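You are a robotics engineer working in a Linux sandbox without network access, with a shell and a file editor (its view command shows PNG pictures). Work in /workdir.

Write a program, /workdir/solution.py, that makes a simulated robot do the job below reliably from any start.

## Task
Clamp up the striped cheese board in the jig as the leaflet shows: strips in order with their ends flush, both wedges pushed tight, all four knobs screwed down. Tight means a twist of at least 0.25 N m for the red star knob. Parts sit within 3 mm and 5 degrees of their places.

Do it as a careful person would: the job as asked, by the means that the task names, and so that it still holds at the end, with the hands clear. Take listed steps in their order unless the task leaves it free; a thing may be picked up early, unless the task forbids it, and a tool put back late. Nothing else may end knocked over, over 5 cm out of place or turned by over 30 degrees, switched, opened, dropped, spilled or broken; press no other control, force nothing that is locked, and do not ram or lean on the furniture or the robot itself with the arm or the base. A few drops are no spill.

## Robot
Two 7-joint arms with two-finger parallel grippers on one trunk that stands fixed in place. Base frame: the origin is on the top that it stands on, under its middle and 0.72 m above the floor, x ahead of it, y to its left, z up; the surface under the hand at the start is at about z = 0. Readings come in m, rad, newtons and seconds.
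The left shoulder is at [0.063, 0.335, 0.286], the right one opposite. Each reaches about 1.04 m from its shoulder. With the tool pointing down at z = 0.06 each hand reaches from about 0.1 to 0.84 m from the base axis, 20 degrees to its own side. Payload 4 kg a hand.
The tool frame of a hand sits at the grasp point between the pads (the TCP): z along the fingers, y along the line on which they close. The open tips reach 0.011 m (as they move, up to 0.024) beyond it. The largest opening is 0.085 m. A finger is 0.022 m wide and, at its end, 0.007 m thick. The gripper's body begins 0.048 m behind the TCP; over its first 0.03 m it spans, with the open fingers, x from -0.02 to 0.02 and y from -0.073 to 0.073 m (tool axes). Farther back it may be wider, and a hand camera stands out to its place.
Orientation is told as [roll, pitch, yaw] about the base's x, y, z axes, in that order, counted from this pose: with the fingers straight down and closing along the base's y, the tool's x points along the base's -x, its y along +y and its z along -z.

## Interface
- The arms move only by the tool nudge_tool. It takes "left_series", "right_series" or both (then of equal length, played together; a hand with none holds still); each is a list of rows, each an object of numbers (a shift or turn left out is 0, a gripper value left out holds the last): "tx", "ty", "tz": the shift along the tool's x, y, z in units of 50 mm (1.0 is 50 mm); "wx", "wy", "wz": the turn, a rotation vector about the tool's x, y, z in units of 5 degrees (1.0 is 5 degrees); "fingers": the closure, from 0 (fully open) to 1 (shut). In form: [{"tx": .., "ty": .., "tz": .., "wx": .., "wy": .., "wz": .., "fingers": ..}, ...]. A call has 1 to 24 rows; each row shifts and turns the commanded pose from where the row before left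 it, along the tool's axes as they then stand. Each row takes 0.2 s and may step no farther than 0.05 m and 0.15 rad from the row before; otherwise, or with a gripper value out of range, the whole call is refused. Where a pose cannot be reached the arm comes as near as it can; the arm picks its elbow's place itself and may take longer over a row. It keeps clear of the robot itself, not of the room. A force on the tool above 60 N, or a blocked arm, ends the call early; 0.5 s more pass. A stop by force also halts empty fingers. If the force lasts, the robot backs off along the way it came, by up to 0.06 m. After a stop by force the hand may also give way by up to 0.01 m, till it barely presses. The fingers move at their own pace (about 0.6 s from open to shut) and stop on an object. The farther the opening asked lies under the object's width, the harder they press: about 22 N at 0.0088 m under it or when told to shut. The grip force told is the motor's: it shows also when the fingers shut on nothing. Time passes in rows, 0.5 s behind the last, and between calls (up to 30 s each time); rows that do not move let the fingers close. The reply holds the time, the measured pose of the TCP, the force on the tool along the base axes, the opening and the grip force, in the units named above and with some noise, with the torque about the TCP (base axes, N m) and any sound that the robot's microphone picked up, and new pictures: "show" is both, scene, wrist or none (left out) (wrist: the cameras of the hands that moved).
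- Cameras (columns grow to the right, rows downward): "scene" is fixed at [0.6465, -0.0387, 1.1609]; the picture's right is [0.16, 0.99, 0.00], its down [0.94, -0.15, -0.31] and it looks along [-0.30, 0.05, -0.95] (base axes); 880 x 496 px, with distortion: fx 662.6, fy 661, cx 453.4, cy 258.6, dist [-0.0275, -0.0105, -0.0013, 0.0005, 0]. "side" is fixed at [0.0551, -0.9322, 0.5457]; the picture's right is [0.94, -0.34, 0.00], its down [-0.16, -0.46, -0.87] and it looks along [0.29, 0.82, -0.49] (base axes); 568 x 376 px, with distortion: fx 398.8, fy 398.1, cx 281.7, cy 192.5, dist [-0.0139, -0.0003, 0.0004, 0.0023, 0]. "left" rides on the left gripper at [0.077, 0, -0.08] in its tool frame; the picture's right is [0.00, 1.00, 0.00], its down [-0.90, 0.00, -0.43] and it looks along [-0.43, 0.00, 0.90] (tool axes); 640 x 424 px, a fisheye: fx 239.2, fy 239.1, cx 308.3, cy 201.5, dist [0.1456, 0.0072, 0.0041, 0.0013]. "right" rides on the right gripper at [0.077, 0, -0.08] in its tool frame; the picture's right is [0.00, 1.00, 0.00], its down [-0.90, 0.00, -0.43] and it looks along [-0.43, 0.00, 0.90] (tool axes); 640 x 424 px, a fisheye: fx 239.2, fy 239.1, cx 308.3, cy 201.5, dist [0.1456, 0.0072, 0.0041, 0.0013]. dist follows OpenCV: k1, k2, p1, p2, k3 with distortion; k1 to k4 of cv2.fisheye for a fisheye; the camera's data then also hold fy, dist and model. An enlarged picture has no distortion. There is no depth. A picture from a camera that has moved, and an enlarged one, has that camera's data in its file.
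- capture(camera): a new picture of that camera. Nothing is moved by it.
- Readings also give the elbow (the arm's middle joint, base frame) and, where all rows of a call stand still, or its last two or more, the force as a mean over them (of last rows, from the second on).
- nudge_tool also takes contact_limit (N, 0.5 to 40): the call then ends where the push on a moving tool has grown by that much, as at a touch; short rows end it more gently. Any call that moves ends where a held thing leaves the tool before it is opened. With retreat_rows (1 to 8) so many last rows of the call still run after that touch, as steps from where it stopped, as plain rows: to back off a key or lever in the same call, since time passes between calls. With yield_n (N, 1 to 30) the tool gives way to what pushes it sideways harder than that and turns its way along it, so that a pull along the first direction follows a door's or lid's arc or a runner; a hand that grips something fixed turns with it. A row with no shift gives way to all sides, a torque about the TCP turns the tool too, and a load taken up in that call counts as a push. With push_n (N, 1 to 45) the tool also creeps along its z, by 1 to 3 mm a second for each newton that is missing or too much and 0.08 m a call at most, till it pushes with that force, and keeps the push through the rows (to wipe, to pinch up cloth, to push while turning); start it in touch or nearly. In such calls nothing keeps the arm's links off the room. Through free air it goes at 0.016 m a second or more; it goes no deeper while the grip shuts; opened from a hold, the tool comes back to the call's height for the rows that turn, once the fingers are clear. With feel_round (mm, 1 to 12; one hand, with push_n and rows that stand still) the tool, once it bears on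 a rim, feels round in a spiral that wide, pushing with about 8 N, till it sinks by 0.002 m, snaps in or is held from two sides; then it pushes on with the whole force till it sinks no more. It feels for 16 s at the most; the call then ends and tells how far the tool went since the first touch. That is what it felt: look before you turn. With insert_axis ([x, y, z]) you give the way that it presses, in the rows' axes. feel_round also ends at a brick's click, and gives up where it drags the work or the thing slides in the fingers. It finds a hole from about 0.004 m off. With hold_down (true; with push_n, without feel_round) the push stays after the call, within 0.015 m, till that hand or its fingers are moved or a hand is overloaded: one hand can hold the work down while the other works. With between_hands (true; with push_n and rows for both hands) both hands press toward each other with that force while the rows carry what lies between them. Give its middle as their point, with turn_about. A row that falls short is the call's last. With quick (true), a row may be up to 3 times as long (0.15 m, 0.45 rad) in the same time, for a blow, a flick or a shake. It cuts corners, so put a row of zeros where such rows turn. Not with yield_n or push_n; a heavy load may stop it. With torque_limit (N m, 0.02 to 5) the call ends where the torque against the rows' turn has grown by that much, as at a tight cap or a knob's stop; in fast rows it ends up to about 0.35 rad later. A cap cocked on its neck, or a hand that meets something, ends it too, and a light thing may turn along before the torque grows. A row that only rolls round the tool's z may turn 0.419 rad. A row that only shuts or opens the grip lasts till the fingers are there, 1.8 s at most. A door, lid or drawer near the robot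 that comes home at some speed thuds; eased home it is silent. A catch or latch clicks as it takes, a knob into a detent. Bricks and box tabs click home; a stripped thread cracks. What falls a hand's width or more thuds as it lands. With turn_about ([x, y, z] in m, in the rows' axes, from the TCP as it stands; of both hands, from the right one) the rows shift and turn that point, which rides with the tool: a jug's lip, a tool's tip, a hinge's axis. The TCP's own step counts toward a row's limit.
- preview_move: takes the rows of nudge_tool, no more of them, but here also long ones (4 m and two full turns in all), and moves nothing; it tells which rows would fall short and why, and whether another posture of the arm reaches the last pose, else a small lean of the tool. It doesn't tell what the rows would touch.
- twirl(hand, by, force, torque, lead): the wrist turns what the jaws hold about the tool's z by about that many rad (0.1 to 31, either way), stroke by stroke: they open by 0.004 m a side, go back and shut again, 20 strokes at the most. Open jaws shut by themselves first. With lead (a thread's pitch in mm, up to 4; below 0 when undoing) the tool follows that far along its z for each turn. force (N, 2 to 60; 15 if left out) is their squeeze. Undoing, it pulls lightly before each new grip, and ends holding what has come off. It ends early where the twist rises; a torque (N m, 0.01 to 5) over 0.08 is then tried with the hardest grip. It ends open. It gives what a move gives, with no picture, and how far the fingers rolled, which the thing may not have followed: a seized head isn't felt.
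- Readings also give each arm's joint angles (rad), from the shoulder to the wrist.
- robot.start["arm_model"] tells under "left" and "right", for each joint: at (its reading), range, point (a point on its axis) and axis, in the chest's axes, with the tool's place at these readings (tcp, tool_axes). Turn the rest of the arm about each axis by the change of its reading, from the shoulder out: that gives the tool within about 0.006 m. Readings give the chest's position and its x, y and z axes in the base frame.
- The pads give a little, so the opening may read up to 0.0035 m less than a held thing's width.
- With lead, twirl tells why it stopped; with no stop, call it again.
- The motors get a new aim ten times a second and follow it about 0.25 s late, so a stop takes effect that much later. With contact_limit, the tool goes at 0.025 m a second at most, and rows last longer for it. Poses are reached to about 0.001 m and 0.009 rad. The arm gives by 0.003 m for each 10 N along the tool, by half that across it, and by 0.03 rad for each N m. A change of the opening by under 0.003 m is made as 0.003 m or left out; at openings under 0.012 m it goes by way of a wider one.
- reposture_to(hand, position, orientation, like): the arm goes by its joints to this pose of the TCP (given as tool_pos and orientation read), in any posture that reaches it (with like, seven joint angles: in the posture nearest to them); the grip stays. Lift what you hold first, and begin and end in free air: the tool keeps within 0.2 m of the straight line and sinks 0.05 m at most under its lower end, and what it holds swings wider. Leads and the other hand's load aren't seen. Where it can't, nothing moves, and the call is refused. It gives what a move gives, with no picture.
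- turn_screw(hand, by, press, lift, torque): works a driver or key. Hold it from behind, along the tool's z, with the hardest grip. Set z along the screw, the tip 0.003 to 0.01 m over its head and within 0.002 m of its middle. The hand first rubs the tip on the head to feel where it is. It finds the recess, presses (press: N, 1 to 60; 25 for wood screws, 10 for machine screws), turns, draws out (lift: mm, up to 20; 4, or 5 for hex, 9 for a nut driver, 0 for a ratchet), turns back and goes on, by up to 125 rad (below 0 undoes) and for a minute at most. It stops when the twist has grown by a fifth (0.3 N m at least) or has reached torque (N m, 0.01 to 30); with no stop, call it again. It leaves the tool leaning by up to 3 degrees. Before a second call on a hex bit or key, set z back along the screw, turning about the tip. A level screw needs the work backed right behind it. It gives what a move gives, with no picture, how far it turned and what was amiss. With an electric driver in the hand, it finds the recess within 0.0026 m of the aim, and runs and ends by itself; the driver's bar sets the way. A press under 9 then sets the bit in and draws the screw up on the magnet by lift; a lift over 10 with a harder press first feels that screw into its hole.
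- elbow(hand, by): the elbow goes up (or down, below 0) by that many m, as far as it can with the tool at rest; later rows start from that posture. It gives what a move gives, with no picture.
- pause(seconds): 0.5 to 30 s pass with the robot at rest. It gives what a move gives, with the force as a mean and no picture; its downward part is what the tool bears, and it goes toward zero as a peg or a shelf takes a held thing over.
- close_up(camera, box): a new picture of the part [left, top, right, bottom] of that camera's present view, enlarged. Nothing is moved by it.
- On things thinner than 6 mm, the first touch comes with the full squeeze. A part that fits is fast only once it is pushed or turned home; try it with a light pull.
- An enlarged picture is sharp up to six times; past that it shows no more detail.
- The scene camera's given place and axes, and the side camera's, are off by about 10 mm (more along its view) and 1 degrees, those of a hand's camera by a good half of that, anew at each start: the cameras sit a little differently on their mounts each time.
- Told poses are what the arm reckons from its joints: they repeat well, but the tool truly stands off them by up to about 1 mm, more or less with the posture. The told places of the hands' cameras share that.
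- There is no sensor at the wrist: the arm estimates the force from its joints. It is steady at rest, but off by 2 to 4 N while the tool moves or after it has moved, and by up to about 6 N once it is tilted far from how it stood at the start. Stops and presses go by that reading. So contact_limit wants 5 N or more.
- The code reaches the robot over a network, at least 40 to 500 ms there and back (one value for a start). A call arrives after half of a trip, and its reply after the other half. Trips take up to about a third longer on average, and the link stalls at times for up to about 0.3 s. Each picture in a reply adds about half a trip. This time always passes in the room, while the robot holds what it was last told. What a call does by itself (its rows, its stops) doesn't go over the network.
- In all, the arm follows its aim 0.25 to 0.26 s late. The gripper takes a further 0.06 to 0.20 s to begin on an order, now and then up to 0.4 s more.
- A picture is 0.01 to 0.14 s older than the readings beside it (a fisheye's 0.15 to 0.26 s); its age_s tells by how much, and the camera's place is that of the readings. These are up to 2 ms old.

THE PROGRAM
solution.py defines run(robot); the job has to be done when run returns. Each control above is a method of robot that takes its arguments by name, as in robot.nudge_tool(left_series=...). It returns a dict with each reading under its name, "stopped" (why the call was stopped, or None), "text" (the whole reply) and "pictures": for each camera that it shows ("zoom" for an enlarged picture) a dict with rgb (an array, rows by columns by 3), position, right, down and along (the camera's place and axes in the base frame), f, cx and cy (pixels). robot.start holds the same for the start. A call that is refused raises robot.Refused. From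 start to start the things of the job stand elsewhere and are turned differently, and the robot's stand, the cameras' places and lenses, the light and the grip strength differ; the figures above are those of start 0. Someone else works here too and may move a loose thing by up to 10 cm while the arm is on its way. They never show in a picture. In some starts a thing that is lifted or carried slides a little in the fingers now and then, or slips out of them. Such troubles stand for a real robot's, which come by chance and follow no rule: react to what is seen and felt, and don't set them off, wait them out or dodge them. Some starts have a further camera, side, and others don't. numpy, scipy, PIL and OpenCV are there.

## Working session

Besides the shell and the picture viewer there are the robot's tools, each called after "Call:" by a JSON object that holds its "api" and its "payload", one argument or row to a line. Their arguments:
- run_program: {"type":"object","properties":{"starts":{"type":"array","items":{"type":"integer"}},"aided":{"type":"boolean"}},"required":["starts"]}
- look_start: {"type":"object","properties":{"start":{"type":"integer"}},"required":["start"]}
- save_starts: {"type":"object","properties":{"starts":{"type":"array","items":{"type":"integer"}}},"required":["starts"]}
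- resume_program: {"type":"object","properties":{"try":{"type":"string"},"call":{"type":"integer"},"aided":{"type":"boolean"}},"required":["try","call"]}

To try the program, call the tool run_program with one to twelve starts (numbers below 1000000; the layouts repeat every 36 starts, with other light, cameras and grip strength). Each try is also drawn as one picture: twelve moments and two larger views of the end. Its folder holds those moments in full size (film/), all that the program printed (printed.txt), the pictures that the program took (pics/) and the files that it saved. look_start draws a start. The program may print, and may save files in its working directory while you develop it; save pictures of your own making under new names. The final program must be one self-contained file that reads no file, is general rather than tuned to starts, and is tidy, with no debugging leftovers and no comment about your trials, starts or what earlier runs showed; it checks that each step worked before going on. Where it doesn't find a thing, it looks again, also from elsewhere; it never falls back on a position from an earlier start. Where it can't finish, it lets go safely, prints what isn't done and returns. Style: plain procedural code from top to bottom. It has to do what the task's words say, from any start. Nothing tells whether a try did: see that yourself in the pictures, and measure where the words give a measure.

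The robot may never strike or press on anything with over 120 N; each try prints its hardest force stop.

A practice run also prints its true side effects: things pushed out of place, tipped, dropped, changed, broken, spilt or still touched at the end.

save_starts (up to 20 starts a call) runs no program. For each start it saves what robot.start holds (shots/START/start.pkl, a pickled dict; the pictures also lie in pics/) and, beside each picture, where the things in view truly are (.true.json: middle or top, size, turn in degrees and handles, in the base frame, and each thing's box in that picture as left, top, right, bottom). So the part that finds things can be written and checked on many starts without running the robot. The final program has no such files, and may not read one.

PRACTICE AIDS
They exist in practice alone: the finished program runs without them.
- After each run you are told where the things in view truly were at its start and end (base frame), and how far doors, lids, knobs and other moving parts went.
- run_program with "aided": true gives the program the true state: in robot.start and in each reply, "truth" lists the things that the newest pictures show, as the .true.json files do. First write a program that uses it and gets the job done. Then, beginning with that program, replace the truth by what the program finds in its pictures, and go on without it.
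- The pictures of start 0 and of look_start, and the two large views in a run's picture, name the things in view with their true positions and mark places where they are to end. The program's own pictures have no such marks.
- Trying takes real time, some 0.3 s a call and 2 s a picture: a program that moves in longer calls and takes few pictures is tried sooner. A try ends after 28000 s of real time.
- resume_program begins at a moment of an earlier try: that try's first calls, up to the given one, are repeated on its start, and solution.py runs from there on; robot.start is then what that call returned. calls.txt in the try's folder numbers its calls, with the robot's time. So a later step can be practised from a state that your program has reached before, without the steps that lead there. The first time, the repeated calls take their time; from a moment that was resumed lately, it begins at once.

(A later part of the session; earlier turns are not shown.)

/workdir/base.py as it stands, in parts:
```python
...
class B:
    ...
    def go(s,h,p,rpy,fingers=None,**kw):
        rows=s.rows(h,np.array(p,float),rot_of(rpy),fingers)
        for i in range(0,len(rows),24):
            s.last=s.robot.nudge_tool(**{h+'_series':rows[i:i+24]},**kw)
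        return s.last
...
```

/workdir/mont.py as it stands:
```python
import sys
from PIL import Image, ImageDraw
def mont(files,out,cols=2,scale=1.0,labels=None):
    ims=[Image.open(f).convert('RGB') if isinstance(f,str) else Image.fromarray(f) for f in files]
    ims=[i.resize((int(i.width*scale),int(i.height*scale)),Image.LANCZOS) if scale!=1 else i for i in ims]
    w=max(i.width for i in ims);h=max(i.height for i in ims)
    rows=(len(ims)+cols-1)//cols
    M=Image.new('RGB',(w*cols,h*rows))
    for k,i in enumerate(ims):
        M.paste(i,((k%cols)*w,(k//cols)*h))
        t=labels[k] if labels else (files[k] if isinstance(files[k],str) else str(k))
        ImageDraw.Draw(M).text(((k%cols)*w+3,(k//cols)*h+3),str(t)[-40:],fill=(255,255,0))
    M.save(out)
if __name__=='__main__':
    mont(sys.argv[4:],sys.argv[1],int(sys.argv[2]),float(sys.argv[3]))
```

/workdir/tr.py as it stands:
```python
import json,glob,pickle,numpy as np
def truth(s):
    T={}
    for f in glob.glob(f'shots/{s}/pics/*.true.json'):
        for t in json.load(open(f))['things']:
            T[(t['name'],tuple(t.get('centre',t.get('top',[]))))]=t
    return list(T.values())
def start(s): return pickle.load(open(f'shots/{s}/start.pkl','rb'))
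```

View /workdir/v/a.png

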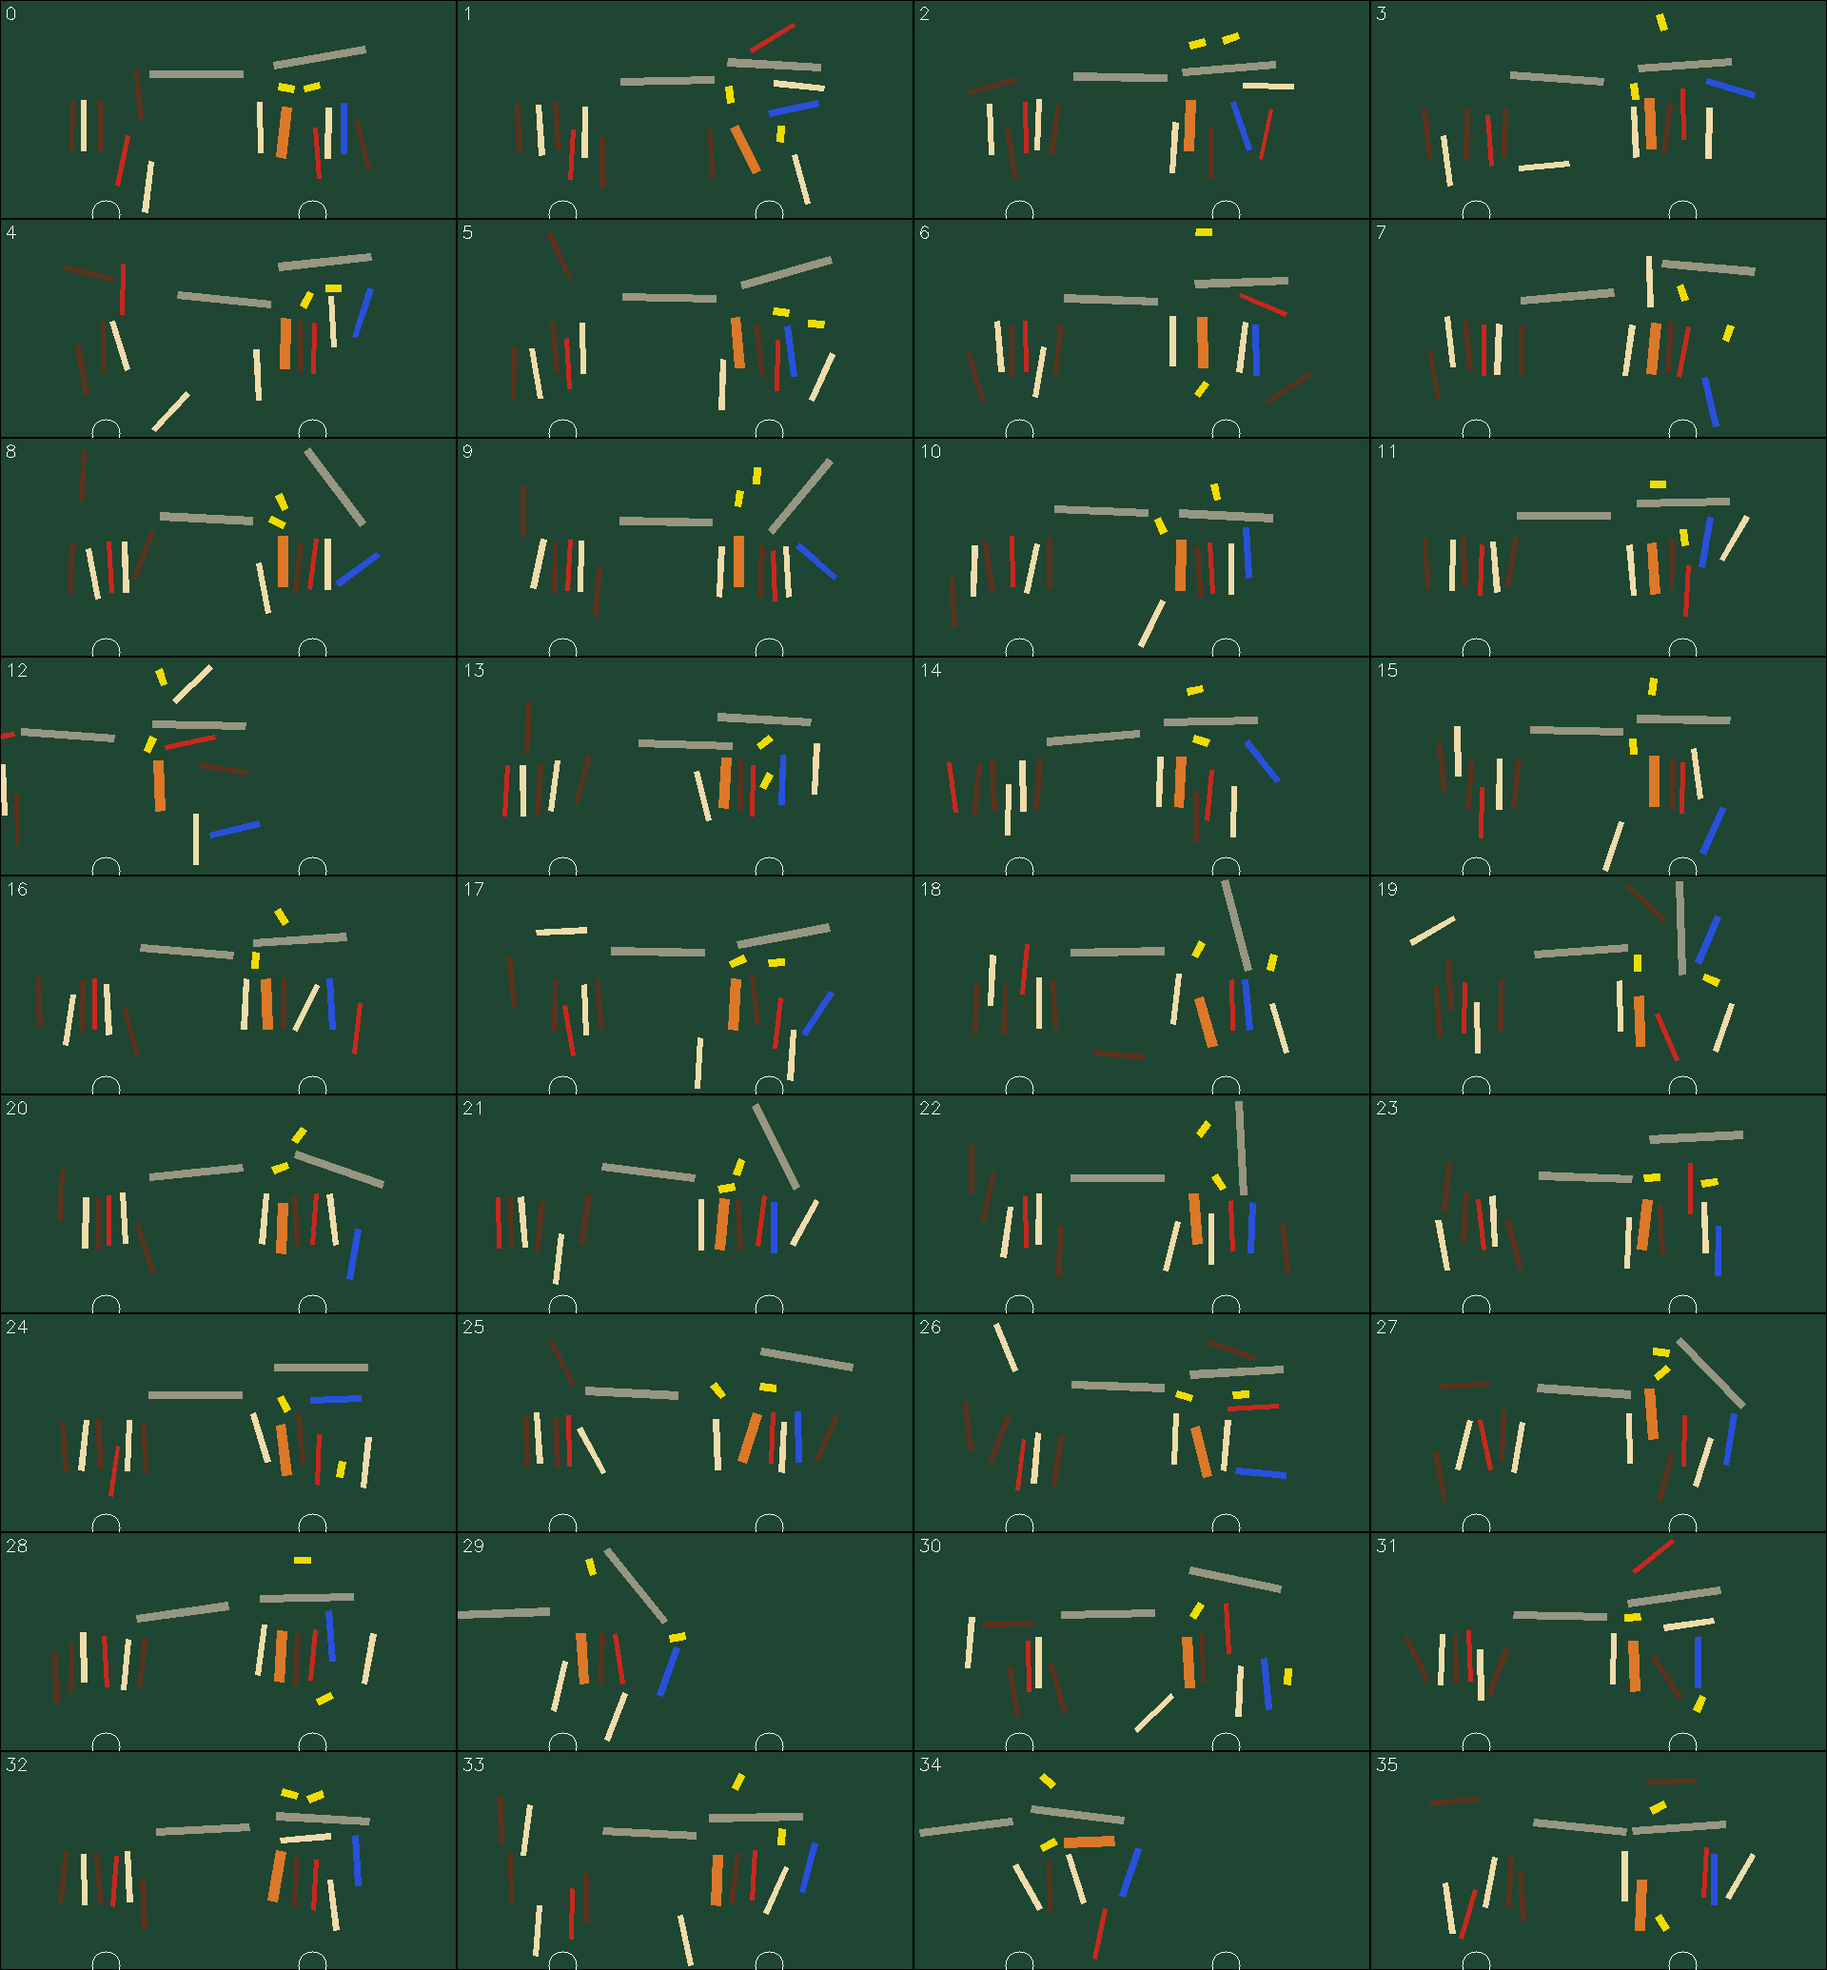

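```bash
cd /workdir; python3 mont.py v/a.png 2 1 shots/{12,29,34,17,20,7}/pics/000_scene.png;  python3 mont.py v/b.png 3 1 shots/{1,4,17,20,7,11,12,29,34}/pics/000_right.png; python3 -c "
from tr import *
for s in range(36):
  for t in truth(s):
    if t['tilt']>4 : print(s,t)
for s in (12,29,34):
  print(s,[(t['name'][:6],t['centre'][:2]) for t in truth(s)])
"
```

```text
1 {'name': 'walnut strip', 'centre': [0.25, -0.144, 0.007], 'size': [0.014, 0.16, 0.019], 'yaw': 94.0, 'tilt': 90, 'foot_top_z': [0.0, 0.014], 'box': [31, -1, 75, 58]}
1 {'name': 'pressure bar', 'centre': [0.396, -0.407, 0.014], 'size': [0.018, 0.16, 0.018], 'yaw': -168.0, 'tilt': 12, 'foot_top_z': [0.0, 0.028], 'box': [-19, 126, 18, 155]}
4 {'name': 'pressure bar', 'centre': [0.443, -0.488, 0.012], 'size': [0.018, 0.16, 0.018], 'yaw': -108.0, 'tilt': 25, 'foot_top_z': [0.0, 0.024], 'box': [41, 159, 61, 220]}
7 {'name': 'walnut strip', 'centre': [0.325, 0.185, 0.007], 'size': [0.014, 0.16, 0.019], 'yaw': 90.0, 'tilt': 90, 'foot_top_z': [0.0, 0.014], 'box': [234, -4, 264, 100]}
11 {'name': 'walnut strip', 'centre': [0.341, 0.488, 0.007], 'size': [0.014, 0.16, 0.019], 'yaw': 93.0, 'tilt': 90, 'foot_top_z': [0.0, 0.014], 'box': [349, 6, 374, 112]}
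16 {'name': 'walnut strip', 'centre': [0.338, 0.543, 0.007], 'size': [0.014, 0.16, 0.019], 'yaw': 92.0, 'tilt': 90, 'foot_top_z': [0.0, 0.014], 'box': [376, -11, 417, 107]}
17 {'name': 'walnut strip', 'centre': [0.406, 0.491, 0.007], 'size': [0.014, 0.16, 0.019], 'yaw': 96.0, 'tilt': 90, 'foot_top_z': [0.0, 0.014], 'box': [455, 98, 492, 196]}
17 {'name': 'pressure bar', 'centre': [0.303, -0.484, 0.012], 'size': [0.018, 0.16, 0.018], 'yaw': -123.0, 'tilt': 26, 'foot_top_z': [0.0, 0.024], 'box': [-18, 124, -12, 151]}
20 {'name': 'pressure bar', 'centre': [0.234, -0.461, 0.011], 'size': [0.018, 0.16, 0.018], 'yaw': -100.0, 'tilt': 20, 'foot_top_z': [0.0, 0.023]}
26 {'name': 'walnut strip', 'centre': [0.382, 0.493, 0.007], 'size': [0.014, 0.16, 0.019], 'yaw': -83.0, 'tilt': 90, 'foot_top_z': [0.0, 0.014], 'box': [436, 82, 465, 169]}
28 {'name': 'walnut strip', 'centre': [0.278, 0.49, 0.007], 'size': [0.014, 0.16, 0.019], 'yaw': -89.0, 'tilt': 90, 'foot_top_z': [0.0, 0.014], 'box': [355, -57, 396, 64]}
12 [('walnut', [0.232, 0.717]), ('maple ', [0.16, 0.043]), ('padauk', [0.484, 0.7]), ('maple ', [0.654, 0.053]), ('walnut', [0.318, 0.861]), ('cherry', [0.331, 0.16]), ('walnut', [0.223, 0.612]), ('maple ', [0.323, 0.796]), ('padauk', [0.47, 0.06]), ('maple ', [0.318, 0.655]), ('walnut', [0.384, -0.047]), ('pressu', [0.192, -0.081]), ('yellow', [0.676, 0.152]), ('clampi', [0.492, 0.451]), ('yellow', [0.462, 0.189]), ('clampi', [0.524, 0.033])]
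29 [('walnut', [0.332, 0.856]), ('maple ', [0.252, 0.34]), ('padauk', [0.335, 0.818]), ('maple ', [0.155, 0.16]), ('walnut', [0.316, 0.96]), ('cherry', [0.34, 0.266]), ('walnut', [0.32, 0.702]), ('maple ', [0.253, 0.907]), ('padauk', [0.34, 0.15]), ('maple ', [0.324, 0.759]), ('walnut', [0.338, 0.205]), ('pressu', [0.298, -0.007]), ('yellow', [0.407, -0.037]), ('clampi', [0.484, 0.52]), ('yellow', [0.632, 0.239]), ('clampi', [0.571, 0.096])]
34 [('walnut', [0.151, 0.961]), ('maple ', [0.309, 0.303]), ('padauk', [0.323, 0.813]), ('maple ', [0.336, 0.148]), ('walnut', [0.345, 0.955]), ('cherry', [0.453, 0.107]), ('walnut', [0.328, 0.707]), ('maple ', [0.345, 0.885]), ('padauk', [0.161, 0.074]), ('maple ', [0.386, 0.753]), ('walnut', [0.314, 0.233]), ('pressu', [0.356, -0.024]), ('yellow', [0.647, 0.24]), ('clampi', [0.5, 0.498]), ('yellow', [0.445, 0.235]), ('clampi', [0.54, 0.145])]
```

View /workdir/v/a.png

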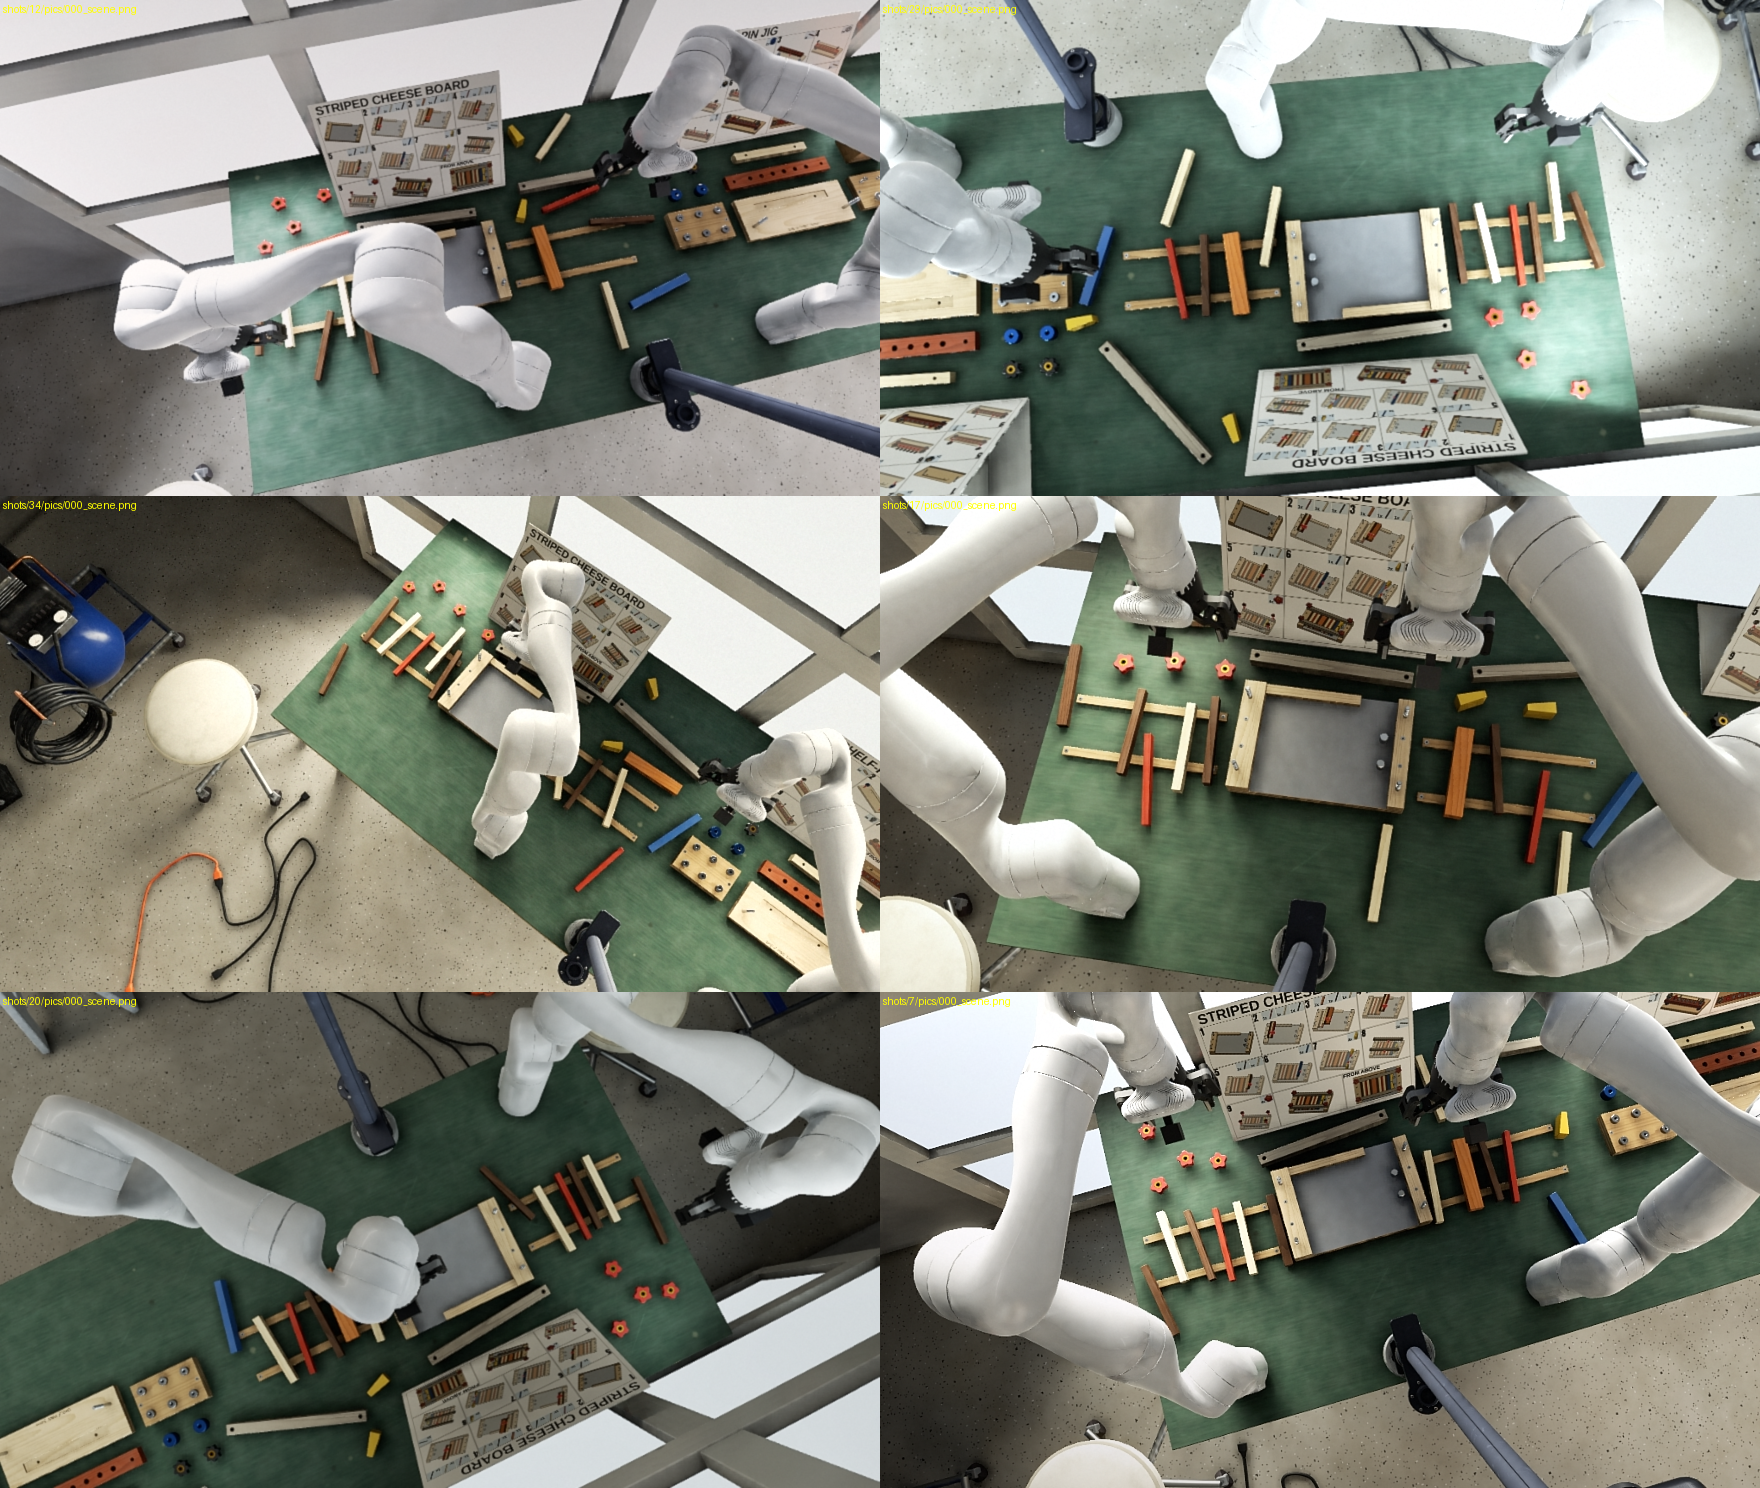

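View /workdir/v/b.png

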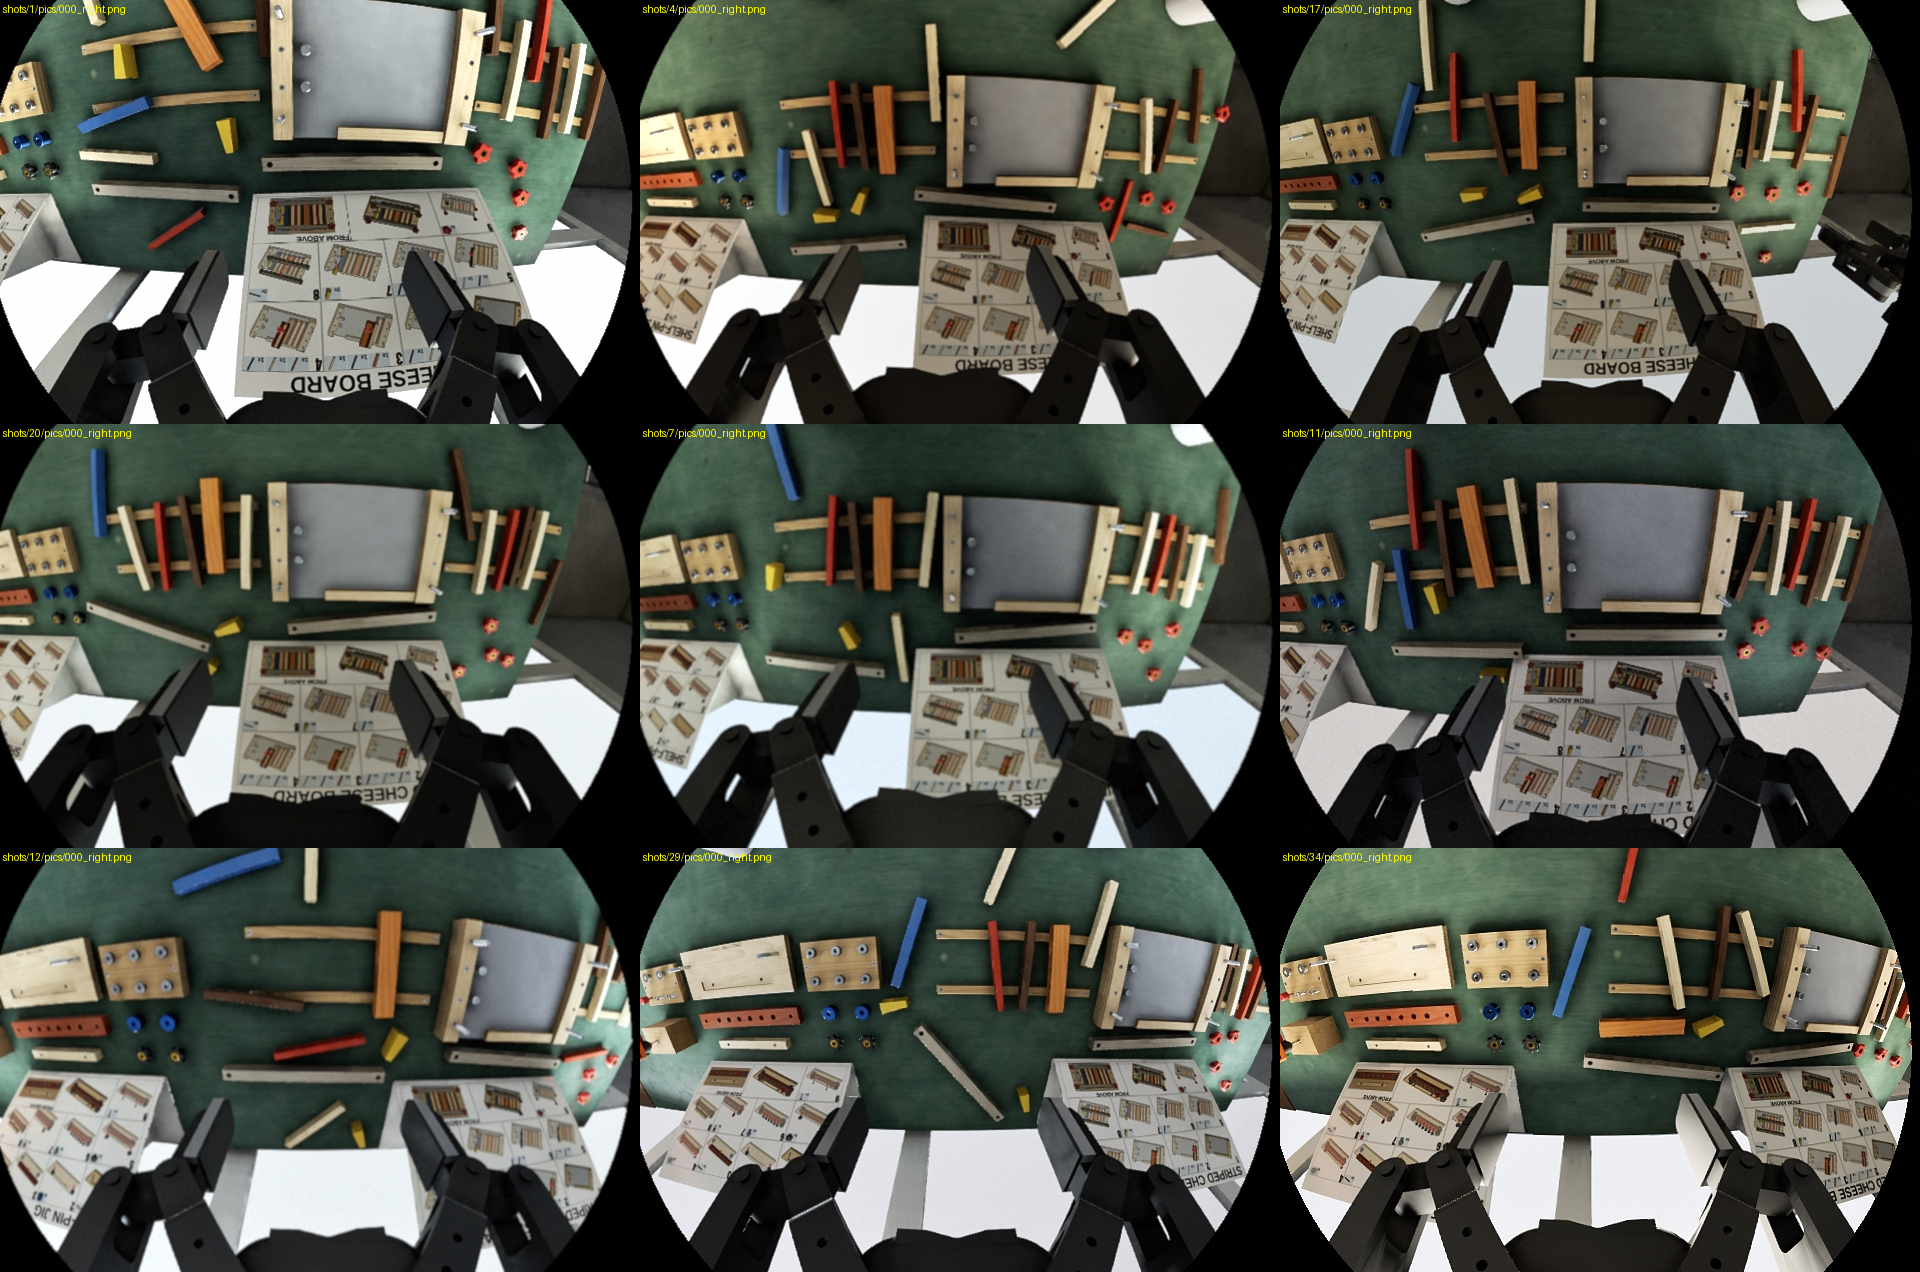

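```bash
cd /workdir; cat base.py > solution.py; cat >> solution.py <<'E'
import pickle,time,os
def proj(pic,P):
    d=np.array(P)-pic['position']; x,y,z=d@pic['right'],d@pic['down'],d@pic['along']
    if pic.get('model')=='fisheye':
        r=np.hypot(x,y); th=np.arctan2(r,z); k=pic['dist']; td=th*(1+k[0]*th**2+k[1]*th**4+k[2]*th**6+k[3]*th**8)
        return np.array([pic['cx']+pic['f']*td*x/r,pic['cy']+pic['f']*td*y/r])
    return np.array([pic['cx']+pic['f']*x/z,pic['cy']+pic['f']*y/z])
def run(robot):
    b=B(robot); D=[]; t0=time.time()
    print(os.getcwd(),os.cpu_count())
    def snap(cam,box,tag):
        t=time.time()
        r=robot.close_up(camera=cam,box=[int(v) for v in box]); 
        D.append(dict(tag=tag,cam=cam,pic=r['pictures']['zoom'],read={k:v for k,v in b.last.items() if k not in('pictures','truth')},keys=list(r.keys())))
        print(tag,'pic',round(time.time()-t,2))
    side=robot.start['pictures']['side']
    b.go('left',[0.35,0.45,0.35],[0,0,-0.3])
    b.go('right',[0.3,-0.35,0.12],[0,0,0])
    c=proj(side,[0.3,-0.35,0.22]); snap('side',[c[0]-140,c[1]-95,c[0]+140,c[1]+95],'grip0')
    for f in (0.0,0.6,0.8,1.0):
        b.go('right',[0.3,-0.35,0.12],[0,0,-1.57-0.38],fingers=f)
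        b.last=robot.pause(seconds=1)
        print(f,b.last['right_gripper_width'])
        c=proj(side,[0.3,-0.35,0.18]); snap('side',[c[0]-90,c[1]-60,c[0]+90,c[1]+60],'grip%.1f'%f)
    b.go('right',[0.3,-0.35,0.25],[0,0,0],fingers=0)
    J=np.array([0.335,0.02,0.03])
    for yaw,h,back in [(0,0.30,0.04),(0,0.2,0.04),(-0.8,0.28,0.04),(-1.57,0.3,0.04),(-2.4,0.3,0.04),(-3.14,0.3,0.04),(-4.0,0.3,0.04),(-4.7,0.3,0.04)]:
        t=time.time();s=b.last['time_s']
        b.go('right',[J[0]+back*np.cos(yaw),J[1]+back*np.sin(yaw),h],[0,0,yaw])
        b.last=robot.pause(seconds=0.5)
        print('move',time.time()-t,b.last['time_s']-s,b.last['right_joint angles'])
        snap('right',[308-150,0,308+150,300],'jig')
    pickle.dump(D,open('d1.pkl','wb'))
    print('total',time.time()-t0)
E
```

```text
(no output)
```

Call:
{"api": "run_program", "payload": {
  "starts": [0]
}}

```text
start 0: the program ran to its end; ended at 48 s after 40 calls; force stops 0; side effects: none; picture: runs/005_start0/film.png
truly, at the start (base frame, m): walnut strip middle [0.343, 0.345, 0.016], turned -90.0 degrees; maple strip middle [0.336, -0.162, 0.016], turned -89.0 degrees; padauk strip middle [0.231, 0.276, 0.013], turned -102.0 degrees; maple strip middle [0.318, -0.379, 0.016], turned -91.0 degrees; walnut strip middle [0.339, 0.436, 0.016], turned -91.0 degrees; cherry strip middle [0.32, -0.238, 0.016], turned -97.0 degrees; walnut strip middle [0.441, 0.225, 0.013], turned 95.0 degrees; maple strip middle [0.342, 0.4, 0.016], turned -90.0 degrees; padauk strip middle [0.254, -0.343, 0.014], turned -86.0 degrees; maple strip middle [0.147, 0.195, 0.01], turned -97.0 degrees; walnut strip middle [0.28, -0.489, 0.01], turned 104.0 degrees; pressure bar middle [0.333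, -0.43, 0.015], turned -90.0 degrees; yellow wedge middle [0.465, -0.327, 0.016], turned 14.0 degrees; clamping caul middle [0.505, 0.04, 0.012], turned -90.0 degrees; yellow wedge middle [0.462, -0.246, 0.016], turned 168.0 degrees; clamping caul middle [0.56, -0.351, 0.012], turned -80.0 degrees
truly, at the end (base frame, m): walnut strip middle [0.343, 0.345, 0.016], turned -90.0 degrees; maple strip middle [0.336, -0.162, 0.016], turned -89.0 degrees; padauk strip middle [0.231, 0.276, 0.013], turned -102.0 degrees; maple strip middle [0.318, -0.379, 0.016], turned -91.0 degrees; walnut strip middle [0.339, 0.436, 0.016], turned -91.0 degrees; cherry strip middle [0.32, -0.238, 0.016], turned -97.0 degrees; walnut strip middle [0.441, 0.225, 0.013], turned 95.0 degrees; maple strip middle [0.342, 0.4, 0.016], turned -90.0 degrees; padauk strip middle [0.254, -0.343, 0.014], turned -86.0 degrees; maple strip middle [0.147, 0.195, 0.01], turned -97.0 degrees; walnut strip middle [0.28, -0.489, 0.01], turned 104.0 degrees; pressure bar middle [0.333, -0.43, 0.015], turned -90.0 degrees; yellow wedge middle [0.465, -0.327, 0.016], turned 14.0 degrees; clamping caul middle [0.505, 0.04, 0.012], turned -90.0 degrees; yellow wedge middle [0.462, -0.246, 0.016], turned 168.0 degrees; clamping caul middle [0.56, -0.351, 0.012], turned -80.0 degrees
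/workdir/runs/005_start0 2
grip0 pic 1.04
0.0 0.0853
grip0.0 pic 0.77
0.6 0.0343
grip0.6 pic 0.91
0.8 0.0165
grip0.8 pic 0.78
1.0 0.0
grip1.0 pic 0.95
move 4.16985297203064 4.199999999999999 [1.094, 0.41, 0.401, 1.391, -0.159, 1.374, 2.447]
jig pic 1.58
move 3.0876338481903076 3.3000000000000007 [1.107, 0.497, 0.408, 1.593, -0.213, 1.098, 2.501]
jig pic 1.24
move 1.9047718048095703 3.0 [1.244, 0.37, 0.62, 1.548, -0.222, 1.29, 1.742]
jig pic 1.5
move 2.6221346855163574 2.8999999999999986 [1.426, 0.314, 0.792, 1.59, -0.225, 1.333, 0.965]
jig pic 1.25
move 1.924743413925171 3.0 [1.637, 0.337, 0.998, 1.618, -0.293, 1.347, 0.143]
jig pic 1.52
move 2.4756250381469727 3.0 [1.758, 0.44, 1.169, 1.573, -0.407, 1.403, -0.553]
jig pic 1.28
move 1.8403127193450928 3.200000000000003 [1.759, 0.609, 1.349, 1.473, -0.595, 1.52, -1.288]
jig pic 1.52
move 2.253953456878662 2.799999999999997 [1.686, 0.75, 1.478, 1.381, -0.744, 1.649, -1.866]
jig pic 1.25
total 53.0251030921936
```

```bash
cd /workdir; ls runs; ls runs/005*; cat runs/005*/printed.txt
```

```text
003_start0
004_start0
005_start0
calls.txt
d1.pkl
film
film.png
pics
printed.txt
solution.py
/workdir/runs/005_start0 2
grip0 pic 1.04
0.0 0.0853
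grip0.0 pic 0.77
0.6 0.0343
grip0.6 pic 0.91
0.8 0.0165
grip0.8 pic 0.78
1.0 0.0
grip1.0 pic 0.95
move 4.16985297203064 4.199999999999999 [1.094, 0.41, 0.401, 1.391, -0.159, 1.374, 2.447]
jig pic 1.58
move 3.0876338481903076 3.3000000000000007 [1.107, 0.497, 0.408, 1.593, -0.213, 1.098, 2.501]
jig pic 1.24
move 1.9047718048095703 3.0 [1.244, 0.37, 0.62, 1.548, -0.222, 1.29, 1.742]
jig pic 1.5
move 2.6221346855163574 2.8999999999999986 [1.426, 0.314, 0.792, 1.59, -0.225, 1.333, 0.965]
jig pic 1.25
move 1.924743413925171 3.0 [1.637, 0.337, 0.998, 1.618, -0.293, 1.347, 0.143]
jig pic 1.52
move 2.4756250381469727 3.0 [1.758, 0.44, 1.169, 1.573, -0.407, 1.403, -0.553]
jig pic 1.28
move 1.8403127193450928 3.200000000000003 [1.759, 0.609, 1.349, 1.473, -0.595, 1.52, -1.288]
jig pic 1.52
move 2.253953456878662 2.799999999999997 [1.686, 0.75, 1.478, 1.381, -0.744, 1.649, -1.866]
jig pic 1.25
total 53.0251030921936
```

```bash
cd /workdir; python3 -c "
import pickle
from mont import mont
D=pickle.load(open('runs/005_start0/d1.pkl','rb'))
mont([d['pic']['rgb'] for d in D[:5]],'v/a.png',3)
mont([d['pic']['rgb'] for d in D[5:11]],'v/b.png',3)
print(D[5]['keys'],{k:v for k,v in D[5]['pic'].items() if k!='rgb'})
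"
```

```text
['stopped', 'text', '1.68 times; it has an f, cx and cy of its own', 'pictures'] {'position': array([0.2985, 0.0198, 0.3781]), 'right': array([ 0.0033,  1.    , -0.0022]), 'down': array([ 0.9028, -0.002 ,  0.43  ]), 'along': array([ 0.43  , -0.0033, -0.9028]), 'f': 402.6, 'cx': 320.6, 'cy': 442.0, 'age_s': 0.252}
```

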